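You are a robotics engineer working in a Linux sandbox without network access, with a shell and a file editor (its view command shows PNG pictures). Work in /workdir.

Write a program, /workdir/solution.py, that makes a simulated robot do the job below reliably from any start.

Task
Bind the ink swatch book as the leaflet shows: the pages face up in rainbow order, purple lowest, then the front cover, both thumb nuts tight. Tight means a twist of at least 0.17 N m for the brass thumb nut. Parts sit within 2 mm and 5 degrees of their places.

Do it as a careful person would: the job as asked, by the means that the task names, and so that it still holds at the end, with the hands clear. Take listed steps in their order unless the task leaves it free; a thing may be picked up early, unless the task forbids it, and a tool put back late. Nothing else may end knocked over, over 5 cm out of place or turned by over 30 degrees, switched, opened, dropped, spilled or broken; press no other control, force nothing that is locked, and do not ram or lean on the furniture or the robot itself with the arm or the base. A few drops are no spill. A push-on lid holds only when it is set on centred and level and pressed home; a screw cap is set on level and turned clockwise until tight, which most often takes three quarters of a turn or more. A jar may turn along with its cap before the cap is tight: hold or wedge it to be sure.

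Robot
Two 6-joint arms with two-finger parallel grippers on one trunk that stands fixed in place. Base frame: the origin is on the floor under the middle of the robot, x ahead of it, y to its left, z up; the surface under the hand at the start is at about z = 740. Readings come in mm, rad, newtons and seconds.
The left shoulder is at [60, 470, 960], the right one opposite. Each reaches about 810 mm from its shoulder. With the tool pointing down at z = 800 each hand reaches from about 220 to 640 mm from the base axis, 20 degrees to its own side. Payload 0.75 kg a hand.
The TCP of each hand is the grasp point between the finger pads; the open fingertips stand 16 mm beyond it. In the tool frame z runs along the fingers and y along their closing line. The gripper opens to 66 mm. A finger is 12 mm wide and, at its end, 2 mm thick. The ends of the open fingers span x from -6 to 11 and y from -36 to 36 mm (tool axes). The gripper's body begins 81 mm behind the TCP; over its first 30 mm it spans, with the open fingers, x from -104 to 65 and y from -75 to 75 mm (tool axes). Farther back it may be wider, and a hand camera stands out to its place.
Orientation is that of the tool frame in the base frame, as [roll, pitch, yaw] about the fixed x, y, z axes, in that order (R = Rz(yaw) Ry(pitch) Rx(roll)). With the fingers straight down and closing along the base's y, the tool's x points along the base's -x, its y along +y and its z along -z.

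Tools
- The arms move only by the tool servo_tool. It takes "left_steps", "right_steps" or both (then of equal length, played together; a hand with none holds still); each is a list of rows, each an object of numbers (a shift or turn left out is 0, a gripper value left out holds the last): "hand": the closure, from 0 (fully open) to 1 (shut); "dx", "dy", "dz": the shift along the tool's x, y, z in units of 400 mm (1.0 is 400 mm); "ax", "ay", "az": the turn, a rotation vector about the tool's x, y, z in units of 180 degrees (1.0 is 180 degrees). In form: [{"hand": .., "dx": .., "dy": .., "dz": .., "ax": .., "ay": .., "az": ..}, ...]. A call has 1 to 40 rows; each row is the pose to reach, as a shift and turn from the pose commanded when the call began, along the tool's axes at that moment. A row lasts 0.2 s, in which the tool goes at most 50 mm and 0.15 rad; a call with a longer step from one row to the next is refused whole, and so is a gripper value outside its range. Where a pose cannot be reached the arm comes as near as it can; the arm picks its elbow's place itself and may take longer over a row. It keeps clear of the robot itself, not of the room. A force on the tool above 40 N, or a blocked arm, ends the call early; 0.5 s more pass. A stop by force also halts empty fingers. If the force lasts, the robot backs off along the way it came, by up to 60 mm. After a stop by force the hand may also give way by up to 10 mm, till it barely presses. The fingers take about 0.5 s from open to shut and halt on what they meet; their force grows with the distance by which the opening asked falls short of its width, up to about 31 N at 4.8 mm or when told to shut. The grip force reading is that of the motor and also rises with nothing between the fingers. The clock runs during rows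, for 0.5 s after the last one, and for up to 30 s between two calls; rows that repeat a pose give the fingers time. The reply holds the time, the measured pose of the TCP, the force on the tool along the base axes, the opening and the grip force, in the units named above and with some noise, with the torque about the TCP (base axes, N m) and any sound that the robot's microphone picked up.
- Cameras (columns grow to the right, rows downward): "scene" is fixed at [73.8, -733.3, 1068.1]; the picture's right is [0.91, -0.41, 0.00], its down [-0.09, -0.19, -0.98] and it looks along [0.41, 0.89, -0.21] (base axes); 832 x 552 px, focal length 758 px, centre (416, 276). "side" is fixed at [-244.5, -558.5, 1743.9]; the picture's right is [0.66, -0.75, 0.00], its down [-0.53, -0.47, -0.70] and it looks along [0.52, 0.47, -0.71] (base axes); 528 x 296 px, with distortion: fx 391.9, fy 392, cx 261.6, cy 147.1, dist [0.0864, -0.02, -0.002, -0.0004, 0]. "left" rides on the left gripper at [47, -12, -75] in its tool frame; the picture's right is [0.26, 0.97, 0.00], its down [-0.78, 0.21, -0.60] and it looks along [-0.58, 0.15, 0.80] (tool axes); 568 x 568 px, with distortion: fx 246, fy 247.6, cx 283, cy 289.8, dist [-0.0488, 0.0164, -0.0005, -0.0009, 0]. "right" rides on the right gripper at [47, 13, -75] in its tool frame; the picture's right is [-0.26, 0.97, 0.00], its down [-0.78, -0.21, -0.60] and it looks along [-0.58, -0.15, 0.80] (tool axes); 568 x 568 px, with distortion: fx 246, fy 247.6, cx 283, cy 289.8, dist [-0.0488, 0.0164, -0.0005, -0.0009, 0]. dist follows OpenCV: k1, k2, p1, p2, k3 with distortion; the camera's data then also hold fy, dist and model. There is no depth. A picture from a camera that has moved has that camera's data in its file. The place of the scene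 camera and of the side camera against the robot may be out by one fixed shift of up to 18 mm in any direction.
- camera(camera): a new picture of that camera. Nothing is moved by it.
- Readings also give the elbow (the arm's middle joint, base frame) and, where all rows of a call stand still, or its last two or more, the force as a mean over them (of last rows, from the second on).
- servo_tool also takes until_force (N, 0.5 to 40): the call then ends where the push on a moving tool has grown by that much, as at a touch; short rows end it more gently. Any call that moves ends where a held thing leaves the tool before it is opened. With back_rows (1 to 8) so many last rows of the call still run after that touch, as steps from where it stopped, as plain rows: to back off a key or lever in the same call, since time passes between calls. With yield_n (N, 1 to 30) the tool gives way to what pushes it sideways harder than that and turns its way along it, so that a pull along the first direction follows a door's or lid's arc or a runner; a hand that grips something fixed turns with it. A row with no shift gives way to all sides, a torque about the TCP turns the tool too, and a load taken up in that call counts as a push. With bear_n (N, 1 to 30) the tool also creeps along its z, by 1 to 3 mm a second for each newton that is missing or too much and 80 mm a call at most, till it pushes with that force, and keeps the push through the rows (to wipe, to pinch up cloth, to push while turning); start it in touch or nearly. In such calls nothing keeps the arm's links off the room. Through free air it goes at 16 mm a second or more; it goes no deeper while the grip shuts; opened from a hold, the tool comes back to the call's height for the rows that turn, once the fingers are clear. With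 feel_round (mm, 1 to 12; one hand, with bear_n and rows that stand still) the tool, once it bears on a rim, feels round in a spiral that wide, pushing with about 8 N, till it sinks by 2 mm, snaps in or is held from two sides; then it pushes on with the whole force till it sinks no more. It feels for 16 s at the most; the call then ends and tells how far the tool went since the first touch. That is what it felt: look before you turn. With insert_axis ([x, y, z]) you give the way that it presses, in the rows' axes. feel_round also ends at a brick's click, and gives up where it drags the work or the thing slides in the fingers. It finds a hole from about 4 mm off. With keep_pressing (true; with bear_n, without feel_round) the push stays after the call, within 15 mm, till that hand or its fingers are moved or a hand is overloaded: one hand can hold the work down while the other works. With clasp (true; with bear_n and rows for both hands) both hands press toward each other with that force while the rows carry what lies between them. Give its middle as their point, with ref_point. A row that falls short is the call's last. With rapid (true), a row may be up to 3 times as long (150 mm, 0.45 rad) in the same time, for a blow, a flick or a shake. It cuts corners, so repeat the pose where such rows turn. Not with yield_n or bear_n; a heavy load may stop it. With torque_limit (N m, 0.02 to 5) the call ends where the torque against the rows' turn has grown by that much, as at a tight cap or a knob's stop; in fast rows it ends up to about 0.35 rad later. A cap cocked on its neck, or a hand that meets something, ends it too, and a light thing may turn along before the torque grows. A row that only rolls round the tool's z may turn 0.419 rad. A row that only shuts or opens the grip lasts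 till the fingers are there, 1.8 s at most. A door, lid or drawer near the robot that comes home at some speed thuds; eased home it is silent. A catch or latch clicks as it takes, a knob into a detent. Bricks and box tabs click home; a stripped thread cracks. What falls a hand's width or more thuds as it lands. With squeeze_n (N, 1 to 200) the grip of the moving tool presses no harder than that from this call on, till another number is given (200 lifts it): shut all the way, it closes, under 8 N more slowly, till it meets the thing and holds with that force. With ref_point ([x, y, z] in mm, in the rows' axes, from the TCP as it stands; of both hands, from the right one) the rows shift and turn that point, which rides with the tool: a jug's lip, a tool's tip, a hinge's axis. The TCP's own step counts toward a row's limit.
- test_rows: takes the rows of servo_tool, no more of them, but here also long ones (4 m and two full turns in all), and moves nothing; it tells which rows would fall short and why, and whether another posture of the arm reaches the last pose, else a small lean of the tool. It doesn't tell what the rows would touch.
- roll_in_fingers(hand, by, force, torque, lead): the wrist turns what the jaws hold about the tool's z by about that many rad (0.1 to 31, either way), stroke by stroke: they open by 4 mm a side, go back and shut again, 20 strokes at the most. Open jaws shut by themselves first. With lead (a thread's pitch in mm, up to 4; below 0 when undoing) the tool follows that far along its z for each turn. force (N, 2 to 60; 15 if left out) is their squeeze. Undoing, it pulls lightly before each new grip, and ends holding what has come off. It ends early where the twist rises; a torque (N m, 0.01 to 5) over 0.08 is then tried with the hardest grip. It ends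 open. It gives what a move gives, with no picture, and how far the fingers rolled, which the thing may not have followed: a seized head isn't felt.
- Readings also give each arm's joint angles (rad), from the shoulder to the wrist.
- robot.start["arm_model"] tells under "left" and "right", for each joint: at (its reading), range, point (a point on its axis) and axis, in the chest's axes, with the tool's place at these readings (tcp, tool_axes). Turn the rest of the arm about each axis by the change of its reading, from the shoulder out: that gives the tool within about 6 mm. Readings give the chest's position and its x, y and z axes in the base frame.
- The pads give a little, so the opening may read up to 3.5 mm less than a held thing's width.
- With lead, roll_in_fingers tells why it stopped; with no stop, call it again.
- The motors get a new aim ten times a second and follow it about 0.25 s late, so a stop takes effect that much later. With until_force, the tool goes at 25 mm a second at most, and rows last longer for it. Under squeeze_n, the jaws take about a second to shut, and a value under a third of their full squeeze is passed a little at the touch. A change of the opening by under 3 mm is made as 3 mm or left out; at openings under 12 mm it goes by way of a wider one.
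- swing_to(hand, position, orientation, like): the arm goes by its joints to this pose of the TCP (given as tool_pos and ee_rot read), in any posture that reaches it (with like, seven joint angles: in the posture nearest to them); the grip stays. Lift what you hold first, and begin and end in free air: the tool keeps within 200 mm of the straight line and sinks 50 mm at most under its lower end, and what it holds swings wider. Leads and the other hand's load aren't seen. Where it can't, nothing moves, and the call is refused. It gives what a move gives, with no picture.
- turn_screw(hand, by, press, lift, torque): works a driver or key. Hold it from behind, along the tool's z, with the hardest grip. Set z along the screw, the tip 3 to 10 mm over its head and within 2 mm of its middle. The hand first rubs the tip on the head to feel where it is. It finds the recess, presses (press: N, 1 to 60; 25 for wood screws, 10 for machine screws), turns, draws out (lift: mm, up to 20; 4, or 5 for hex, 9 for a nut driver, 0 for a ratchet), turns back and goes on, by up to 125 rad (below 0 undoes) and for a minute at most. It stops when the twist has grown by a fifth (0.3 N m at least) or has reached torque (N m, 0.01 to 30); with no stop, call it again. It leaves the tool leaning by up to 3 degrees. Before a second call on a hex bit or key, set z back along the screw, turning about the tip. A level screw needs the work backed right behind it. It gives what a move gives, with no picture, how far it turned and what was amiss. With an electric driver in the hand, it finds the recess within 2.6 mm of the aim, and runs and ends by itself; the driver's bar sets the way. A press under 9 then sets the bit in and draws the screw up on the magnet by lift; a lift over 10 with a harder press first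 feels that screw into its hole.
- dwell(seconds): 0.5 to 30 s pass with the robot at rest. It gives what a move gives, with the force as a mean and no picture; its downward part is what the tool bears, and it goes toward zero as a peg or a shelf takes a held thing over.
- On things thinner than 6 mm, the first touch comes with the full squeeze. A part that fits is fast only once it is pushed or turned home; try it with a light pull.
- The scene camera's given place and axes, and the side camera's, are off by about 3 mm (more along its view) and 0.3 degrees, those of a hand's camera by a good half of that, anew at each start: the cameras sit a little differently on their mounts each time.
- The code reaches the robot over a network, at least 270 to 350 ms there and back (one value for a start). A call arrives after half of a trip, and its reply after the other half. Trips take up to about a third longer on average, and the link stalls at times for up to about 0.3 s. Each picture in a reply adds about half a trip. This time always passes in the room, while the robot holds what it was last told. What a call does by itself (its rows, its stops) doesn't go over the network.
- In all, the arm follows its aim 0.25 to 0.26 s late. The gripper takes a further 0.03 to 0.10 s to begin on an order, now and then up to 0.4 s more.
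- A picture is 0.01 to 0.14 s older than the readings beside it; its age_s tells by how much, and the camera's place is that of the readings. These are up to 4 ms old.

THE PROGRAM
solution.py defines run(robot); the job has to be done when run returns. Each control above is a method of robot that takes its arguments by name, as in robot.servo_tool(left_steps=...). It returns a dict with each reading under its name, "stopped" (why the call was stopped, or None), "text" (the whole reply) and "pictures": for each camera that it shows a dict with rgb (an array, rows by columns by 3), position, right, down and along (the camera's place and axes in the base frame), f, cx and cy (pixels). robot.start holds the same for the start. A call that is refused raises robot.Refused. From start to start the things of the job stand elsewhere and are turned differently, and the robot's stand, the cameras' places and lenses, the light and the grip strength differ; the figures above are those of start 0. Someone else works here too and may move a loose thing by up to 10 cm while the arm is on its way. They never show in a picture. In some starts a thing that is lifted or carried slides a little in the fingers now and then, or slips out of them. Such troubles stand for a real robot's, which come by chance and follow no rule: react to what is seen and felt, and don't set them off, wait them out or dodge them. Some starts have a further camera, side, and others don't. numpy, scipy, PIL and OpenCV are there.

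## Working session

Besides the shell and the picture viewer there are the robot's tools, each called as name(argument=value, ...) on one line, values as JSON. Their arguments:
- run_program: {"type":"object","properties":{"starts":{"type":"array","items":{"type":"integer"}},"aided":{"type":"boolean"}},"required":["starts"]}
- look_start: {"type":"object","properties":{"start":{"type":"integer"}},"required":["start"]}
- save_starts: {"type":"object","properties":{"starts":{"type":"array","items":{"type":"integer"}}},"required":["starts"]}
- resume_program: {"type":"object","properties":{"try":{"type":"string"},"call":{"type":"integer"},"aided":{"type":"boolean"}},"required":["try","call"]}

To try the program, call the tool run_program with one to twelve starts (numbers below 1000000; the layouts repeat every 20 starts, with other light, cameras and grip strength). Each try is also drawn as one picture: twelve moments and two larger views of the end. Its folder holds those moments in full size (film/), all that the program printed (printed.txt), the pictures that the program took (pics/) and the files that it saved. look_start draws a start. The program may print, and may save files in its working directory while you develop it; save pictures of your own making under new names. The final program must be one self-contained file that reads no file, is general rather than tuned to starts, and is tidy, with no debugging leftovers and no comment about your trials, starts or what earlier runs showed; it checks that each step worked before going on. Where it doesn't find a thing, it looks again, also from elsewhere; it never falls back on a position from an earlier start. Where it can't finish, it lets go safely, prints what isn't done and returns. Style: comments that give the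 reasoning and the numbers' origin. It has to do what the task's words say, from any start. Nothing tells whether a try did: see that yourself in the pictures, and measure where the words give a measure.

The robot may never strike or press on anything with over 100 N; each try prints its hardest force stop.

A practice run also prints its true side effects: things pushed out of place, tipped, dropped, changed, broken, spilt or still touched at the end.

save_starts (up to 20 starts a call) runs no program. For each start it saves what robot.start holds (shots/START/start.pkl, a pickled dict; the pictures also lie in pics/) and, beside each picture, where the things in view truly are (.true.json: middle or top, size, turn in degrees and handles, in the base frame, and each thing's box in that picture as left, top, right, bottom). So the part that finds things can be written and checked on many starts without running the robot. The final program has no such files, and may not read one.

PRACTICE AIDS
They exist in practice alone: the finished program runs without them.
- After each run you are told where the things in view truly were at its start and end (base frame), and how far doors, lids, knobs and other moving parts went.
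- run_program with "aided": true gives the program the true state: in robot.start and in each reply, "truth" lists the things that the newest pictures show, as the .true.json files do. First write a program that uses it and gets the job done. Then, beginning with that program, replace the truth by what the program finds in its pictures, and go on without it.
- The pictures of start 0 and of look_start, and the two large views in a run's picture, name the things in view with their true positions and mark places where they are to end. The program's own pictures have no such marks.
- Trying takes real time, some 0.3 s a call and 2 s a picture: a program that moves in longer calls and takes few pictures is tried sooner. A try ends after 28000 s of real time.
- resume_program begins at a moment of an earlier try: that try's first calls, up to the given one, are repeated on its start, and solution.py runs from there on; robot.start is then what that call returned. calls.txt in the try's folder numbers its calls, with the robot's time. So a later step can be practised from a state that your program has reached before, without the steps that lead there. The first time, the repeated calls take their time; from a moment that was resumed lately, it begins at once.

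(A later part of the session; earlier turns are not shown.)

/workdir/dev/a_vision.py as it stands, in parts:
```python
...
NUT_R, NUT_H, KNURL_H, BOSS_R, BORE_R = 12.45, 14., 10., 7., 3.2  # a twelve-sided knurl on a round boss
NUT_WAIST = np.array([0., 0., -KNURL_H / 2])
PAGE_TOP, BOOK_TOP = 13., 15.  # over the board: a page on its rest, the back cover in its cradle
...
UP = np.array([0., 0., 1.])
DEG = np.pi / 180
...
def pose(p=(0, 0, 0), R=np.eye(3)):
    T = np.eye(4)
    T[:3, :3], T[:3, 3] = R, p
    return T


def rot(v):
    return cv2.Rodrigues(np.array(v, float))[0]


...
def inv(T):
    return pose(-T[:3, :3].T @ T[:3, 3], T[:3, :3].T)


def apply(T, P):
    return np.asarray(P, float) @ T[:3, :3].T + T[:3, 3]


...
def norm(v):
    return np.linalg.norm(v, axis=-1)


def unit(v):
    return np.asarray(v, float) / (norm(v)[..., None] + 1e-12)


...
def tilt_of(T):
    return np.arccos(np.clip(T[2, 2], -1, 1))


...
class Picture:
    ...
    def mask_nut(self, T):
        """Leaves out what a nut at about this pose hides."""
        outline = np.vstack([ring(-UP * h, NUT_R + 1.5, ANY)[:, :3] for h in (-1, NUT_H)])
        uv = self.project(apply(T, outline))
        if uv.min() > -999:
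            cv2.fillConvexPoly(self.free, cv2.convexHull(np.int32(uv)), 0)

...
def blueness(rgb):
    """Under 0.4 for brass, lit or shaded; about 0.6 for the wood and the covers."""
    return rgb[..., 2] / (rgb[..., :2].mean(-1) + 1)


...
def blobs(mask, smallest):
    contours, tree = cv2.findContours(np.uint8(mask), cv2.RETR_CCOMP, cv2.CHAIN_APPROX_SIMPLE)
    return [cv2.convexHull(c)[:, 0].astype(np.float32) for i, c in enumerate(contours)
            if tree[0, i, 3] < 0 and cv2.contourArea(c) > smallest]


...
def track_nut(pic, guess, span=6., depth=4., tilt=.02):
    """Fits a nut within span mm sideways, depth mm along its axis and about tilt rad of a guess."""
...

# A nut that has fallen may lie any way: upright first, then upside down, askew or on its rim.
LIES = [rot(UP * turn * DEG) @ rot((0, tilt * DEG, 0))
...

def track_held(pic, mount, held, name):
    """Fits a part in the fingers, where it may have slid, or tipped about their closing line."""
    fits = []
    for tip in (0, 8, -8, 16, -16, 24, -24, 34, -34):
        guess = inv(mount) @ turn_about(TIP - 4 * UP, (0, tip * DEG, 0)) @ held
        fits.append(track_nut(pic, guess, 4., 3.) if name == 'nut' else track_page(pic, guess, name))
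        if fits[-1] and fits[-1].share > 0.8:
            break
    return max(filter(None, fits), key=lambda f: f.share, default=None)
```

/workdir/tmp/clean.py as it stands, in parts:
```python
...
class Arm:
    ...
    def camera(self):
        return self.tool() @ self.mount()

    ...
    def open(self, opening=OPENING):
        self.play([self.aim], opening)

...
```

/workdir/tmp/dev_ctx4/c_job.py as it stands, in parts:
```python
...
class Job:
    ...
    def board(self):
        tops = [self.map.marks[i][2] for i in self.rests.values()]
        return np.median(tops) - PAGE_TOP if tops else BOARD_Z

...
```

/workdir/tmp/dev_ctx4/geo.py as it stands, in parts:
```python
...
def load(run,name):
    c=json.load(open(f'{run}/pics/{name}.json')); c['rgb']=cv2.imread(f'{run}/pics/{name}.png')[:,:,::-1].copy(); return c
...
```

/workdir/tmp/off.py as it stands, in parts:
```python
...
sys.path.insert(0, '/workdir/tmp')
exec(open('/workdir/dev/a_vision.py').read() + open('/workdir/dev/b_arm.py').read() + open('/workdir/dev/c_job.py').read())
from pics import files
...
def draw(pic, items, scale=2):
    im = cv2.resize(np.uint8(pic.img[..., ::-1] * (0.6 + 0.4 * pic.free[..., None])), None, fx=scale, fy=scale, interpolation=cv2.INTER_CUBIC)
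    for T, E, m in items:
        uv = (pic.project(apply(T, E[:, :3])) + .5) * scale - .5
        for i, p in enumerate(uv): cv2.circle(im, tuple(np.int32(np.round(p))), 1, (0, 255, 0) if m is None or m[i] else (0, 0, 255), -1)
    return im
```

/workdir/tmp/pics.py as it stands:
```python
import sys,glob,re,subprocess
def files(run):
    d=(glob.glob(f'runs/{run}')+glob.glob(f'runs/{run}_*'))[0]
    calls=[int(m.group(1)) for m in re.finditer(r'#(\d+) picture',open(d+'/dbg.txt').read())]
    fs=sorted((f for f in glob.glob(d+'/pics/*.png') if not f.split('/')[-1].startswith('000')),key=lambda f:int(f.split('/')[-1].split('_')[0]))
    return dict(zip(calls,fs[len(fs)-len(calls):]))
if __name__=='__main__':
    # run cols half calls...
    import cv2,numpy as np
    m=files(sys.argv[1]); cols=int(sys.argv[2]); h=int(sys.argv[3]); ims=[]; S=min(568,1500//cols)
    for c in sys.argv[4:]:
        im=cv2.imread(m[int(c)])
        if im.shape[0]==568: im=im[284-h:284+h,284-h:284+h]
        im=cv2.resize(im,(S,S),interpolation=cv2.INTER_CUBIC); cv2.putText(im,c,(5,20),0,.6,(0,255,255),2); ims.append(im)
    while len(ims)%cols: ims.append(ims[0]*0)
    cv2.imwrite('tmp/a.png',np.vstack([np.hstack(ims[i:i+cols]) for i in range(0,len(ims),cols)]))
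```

View /workdir/tmp/a.png

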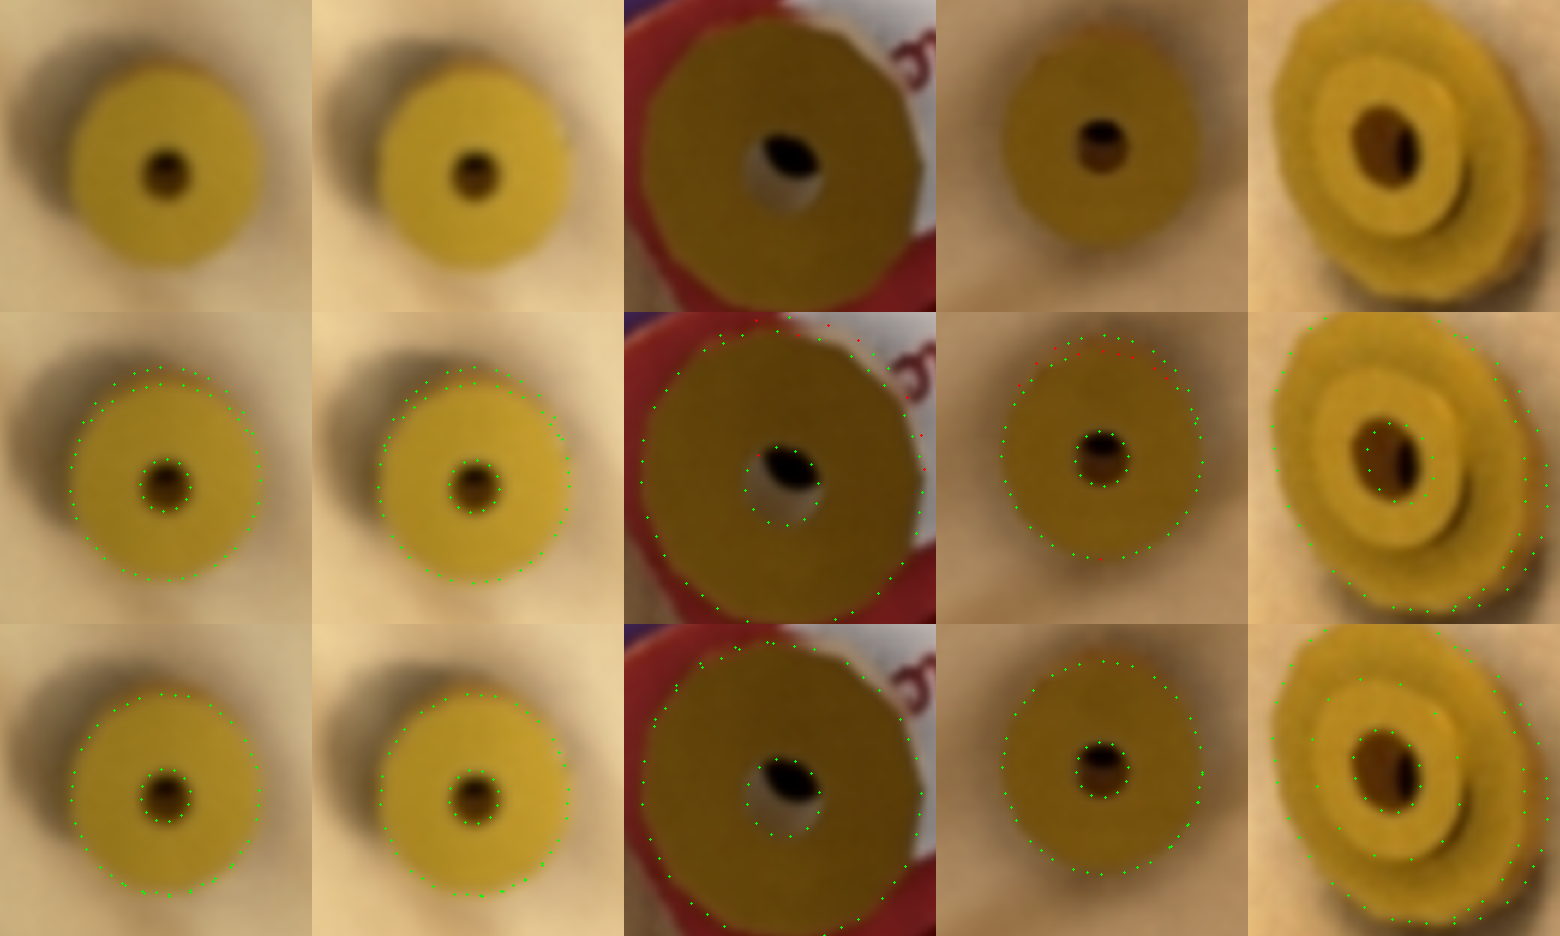

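```bash
cd /workdir && python3 - <<'EOF'
import re
p='dev/a_vision.py'; s=open(p).read()
i=s.index("# A nut that has fallen may lie any way"); j=s.index("def track_held")
s=s[:i]+'''# A nut that has fallen may lie any way: upright, upside down, askew or on its rim.
LIES = [rot(UP * turn * DEG) @ rot((0, tilt * DEG, 0))
        for tilt, step in ((0, 360), (180, 360), (30, 60), (90, 30), (60, 45), (120, 45), (150, 60))
        for turn in range(0, 360, step)]


def fallen(nut):
    """A slighter tilt is hard to tell from none, and the fingers take such a nut as it is."""
    return tilt_of(nut) > 22 * DEG


def nut_at(pic, camera, waist, span=3.):
    """Fits a nut near a place in whichever way it lies; the rarer ways have to fit more clearly."""
    best = None
    for k, R in enumerate(LIES):
        tilt, least = (.02, 0.75) if k < 2 else (.1, 0.85)
        fit = track_nut(pic, inv(camera) @ pose(waist, R) @ pose(-NUT_WAIST), span, 4., tilt)
        fit = fit and track_nut(pic, fit.T, 0.75, 1., tilt)  # once more: other edges show in the fitted lie
        if fit and fit.share > max(least, best.share + 0.03 if best else 0) and fallen(camera @ fit.T) == (k > 0):
            best = fit
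        if k and best and best.share > 0.88:
            break
    return best


def find_nuts(pic, camera, book):
    """Brass reflects hardly any blue: fits a nut to each such patch on or just before the board.

    From any side a nut is about 26 mm across. If it looks much larger than it would on the board,
    it lies on top of something.
    """
    blue, found, tried = blueness(pic.img), [], []
    for threshold in np.arange(0.2, 0.55, 0.08):
        for hull in blobs(blue < threshold, 80):
            rays = unit(pic.rays(hull)) @ camera[:3, :3].T
            across = norm(rays[:, None] - rays)
            sight = unit(rays[list(np.unravel_index(across.argmax(), across.shape))].sum(0))
            by_size = 26 / across.max()
            by_level = (camera[2, 3] - (book[2] - BOOK_TOP + NUT_H - KNURL_H / 2)) / max(-sight[2], 0.1)
            waist = camera[:3, 3] + sight * (by_level if by_size > by_level - 15 else by_size)
            x, y, z = waist - book  # the leaflet, with its drawings of nuts, stands behind the board
            if (by_size < 1.3 * by_level and -250 < x < 140 and abs(y) < 300 and z < 45
                    and all(norm(waist - w) > 4 for w in tried)
                    and all(norm(waist - apply(camera @ f.T, NUT_WAIST)) > 20 for f in found)):
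                tried.append(waist)
                found += filter(None, [nut_at(pic, camera, waist)])
    return found


'''+s[j:]
open(p,'w').write(s)
EOF
cat > tmp/t16.py <<'EOF'
exec(open('/workdir/tmp/off.py').read())
import time
for run,c,d,C,book in pickle.load(open('tmp/nutcases.pkl','rb')):
    p=Picture.__new__(Picture); p.__dict__.update(d); t0=time.time()
    if c>560 or run!='015_start6': p.mask_nut(inv(C)@pose(book+(14,40,39)))
    fs=find_nuts(p,C,book); out=[]
    for f in fs:
        T=C@f.T; w=apply(T,NUT_WAIST)-book
        out.append(f'{w.round(0)} t{np.degrees(tilt_of(T)):.0f} {f.share:.2f}/{f.seen}')
    print(run[4:],c,f'{time.time()-t0:.0f}s',' | '.join(out),flush=True)
EOF
python3 tmp/t16.py > tmp/o16b.txt; cat tmp/o16b.txt
```

```text
start6 512 6s [-90. -39.  -7.] t0 0.95/64 | [-90.  41.  -7.] t0 0.92/51
start6 535 5s [-67.  36. -11.] t179 0.95/73 | [-85. -40.  -7.] t1 1.00/65
start6 583 5s [-67.  36. -10.] t179 0.83/76 | [-85. -40.  -7.] t0 0.85/62 | [-68.  35.  -7.] t1 0.78/64
start6 621 3s [-85. -41.  -6.] t0 0.76/62
start0 515 7s [-88. -40.  -6.] t1 0.98/64 | [-17. 101.  -6.] t1 0.91/56
start0 538 10s [-87. -42.  -8.] t1 0.97/65
start0 560 2s [-87. -36.  -6.] t1 0.92/62
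start0 597 4s [ 3. 82. -4.] t32 0.89/65
start0 600 3s [ 3. 85.  1.] t36 0.87/62
start0 604 5s 
start0 608 8s [ 3. 82. -5.] t31 0.88/65
start0 611 5s [ 4. 81. -3.] t32 0.98/61
start0 614 5s 
start0 618 2s 
start0 622 6s 
start0 626 2s 
start0 630 5s 
start0 634 2s 
start0 638 5s 
start0 642 6s 
start0 646 9s [-27.  11.  21.] t94 0.90/70
start0 649 6s 
start0 653 5s 
start0 657 6s 
start0 660 6s [ 3. 81. -4.] t31 0.85/62
start0 663 7s 
start0 667 0s 
start0 671 2s [ 3. 82. -3.] t31 0.98/62
start0 675 1s 
start0 679 3s 
start0 683 0s 
start0 687 5s [ 4. 82. -6.] t31 0.95/65
start3 1167 13s [-88. -40.  -5.] t0 0.82/61
start3 1190 8s [ -9. -44.  25.] t0 0.88/58
start3 1193 8s [ -9. -44.  24.] t1 0.92/53
start3 1196 4s 
start3 1199 0s [ -9. -45.  24.] t2 0.98/63
start3 1202 4s [ -9. -44.  24.] t1 0.92/64
start3 1205 10s [ -9. -44.  25.] t0 0.95/61 | [-26.  11.  12.] t98 0.86/71
start3 1208 0s 
start3 1212 3s 
start3 1216 8s 
start3 1219 7s 
start3 1222 2s 
start3 1226 9s [-12. -49.  28.] t1 0.81/67
start3 1230 6s 
start3 1233 5s 
start3 1236 14s [ -9. -44.  25.] t0 0.84/57
start3 1239 12s [ -9. -44.  25.] t1 0.86/59
start3 1242 2s 
start3 1245 9s 
start3 1248 8s [ -9. -44.  24.] t1 0.96/45
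start3 1251 6s [ -9. -44.  25.] t0 0.80/56 | [-26.   7.   8.] t99 0.90/72
start3 1254 0s 
start3 1258 5s 
start3 1262 5s 
start3 1265 13s [ -8. -44.  24.] t1 0.94/63
start3 1268 2s 
start3 1272 5s 
start3 1276 3s 
start3 1279 7s 
start3 1287 5s [ -9. -44.  25.] t1 0.91/54
start3 1290 4s 
start3 1293 1s [ -9. -45.  25.] t1 0.98/63
start3 1296 5s [ -8. -44.  23.] t2 0.95/65
start3 1299 9s [ -9. -44.  25.] t0 0.97/62
start19 520 9s [-83. -40.  -5.] t90 0.96/69 | [  88. -140.   -8.] t48 0.87/54
start19 523 5s 
start19 527 4s [-84. -41.  -4.] t90 0.87/67
start19 531 8s 
start19 534 6s 
start19 537 3s 
start19 541 4s 
start19 545 5s 
start19 559 0s 
start19 562 10s [-83. -40.  -5.] t90 0.93/69
start19 565 6s 
start19 569 8s 
start19 573 7s 
start19 576 6s 
start19 579 3s 
start19 583 4s 
start19 587 4s 
start19 591 5s 
start19 595 4s 
start19 599 5s [-84. -39.  -5.] t91 0.96/56 | [-87. -45.   2.] t93 0.93/56
start19 603 3s 
start19 607 6s [-85. -40.  -3.] t91 0.94/69
start19 611 0s 
start19 614 10s 
start19 617 7s 
start19 621 8s [-26.  21.   5.] t109 0.87/69 | [-84. -40.  -4.] t90 0.93/73
start19 625 7s [-83. -40.  -4.] t92 0.93/71
start19 628 9s 
start19 631 1s 
start19 635 1s 
start19 639 8s 
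start20 214 4s [-87. -41.  -7.] t0 0.98/63 | [-88.  39.  -6.] t0 0.96/46
start20 426 7s [-88. -40.  -4.] t0 0.90/61
start20 439 10s 
start20 443 12s 
start20 446 4s [-100.   55.   -6.] t0 0.97/64
start47 271 10s [-98. -27.  -7.] t0 0.95/63
start47 300 8s [-99. -25.  -6.] t0 0.95/63
start47 527 11s 
```

```bash
cd /workdir && cat > tmp/t19.py <<'EOF'
exec(open('/workdir/tmp/off.py').read())
cases={(r[4:],c):(d,C,book) for r,c,d,C,book in pickle.load(open('tmp/nutcases.pkl','rb'))}
ims=[]
for r,c in [('start20',439),('start20',443),('start47',527),('start6',621),('start19',520),('start3',1251)]:
    d,C,book=cases[r,c]; p=Picture.__new__(Picture); p.__dict__.update(d); ims.append(draw(p,[],1))
cv2.imwrite('tmp/a.png',np.vstack([np.hstack(ims[:3]),np.hstack(ims[3:])]))
EOF
python3 tmp/t19.py; grep -n -A12 "#527 picture" runs/014_start47/dbg.txt | cut -c1-200
```

```text
504:[1306.7]    #527 picture left
505-[1306.7]     saw cover(0.86,[0.1 0.2 0. ]) | marks 28
506-[1306.7]   nuts []
507-[1310.9]    #530 picture left
508-[1310.9]     saw  | marks 28
509-[1310.9]   nuts [array([410.87, 140.05, 765.01])]
510-[1314.6]   open went [-0.2   0.1  -0.4   0.04  0.04  0.  ] #532 F [0.8, -1.2, 1.0] M [0.06, 0.06, 0.04] w 44.2 g 0.0
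511-[1317.1]   approach left [410.67 140.24 796.34] x 1 miss [ 0.92  0.    1.18  0.19 -0.3   0.17] lag [ -3.89  15.69   9.22  10.49  -6.26 -14.98] #533 F [1.0, -1.9, 1.2] M [0.05, 0.07, -0.03] w 44.2 
512-[1318.4]    #535 picture left
513-[1318.4]     saw  | marks 28
514-[1328.8]   approach left [409.86 139.96 778.63] x 3 miss [ 0.63  0.35  0.32 -0.27 -0.01 -0.07] lag [ -4.18  18.48  -8.12  17.16  -4.56 -21.76] #538 F [-1.6, 1.6, 0.8] M [0.03, 0.03, -0.03] w 44.2 
515-[1330.2]   lower 5.3 went [ 0.52 -0.4  -6.02 -0.08 -0.08 -0.01] #539 F [-1.0, 1.2, 0.5] M [0.09, 0.07, 0.01] w 44.2 g 0.0
516-[1331.7]   shut went [ 0.42 -0.18 -0.1   0.13 -0.2   0.01] #540 F [-1.9, 1.3, 0.3] M [0.03, 0.05, -0.01] w 23.5 g 32.1
```

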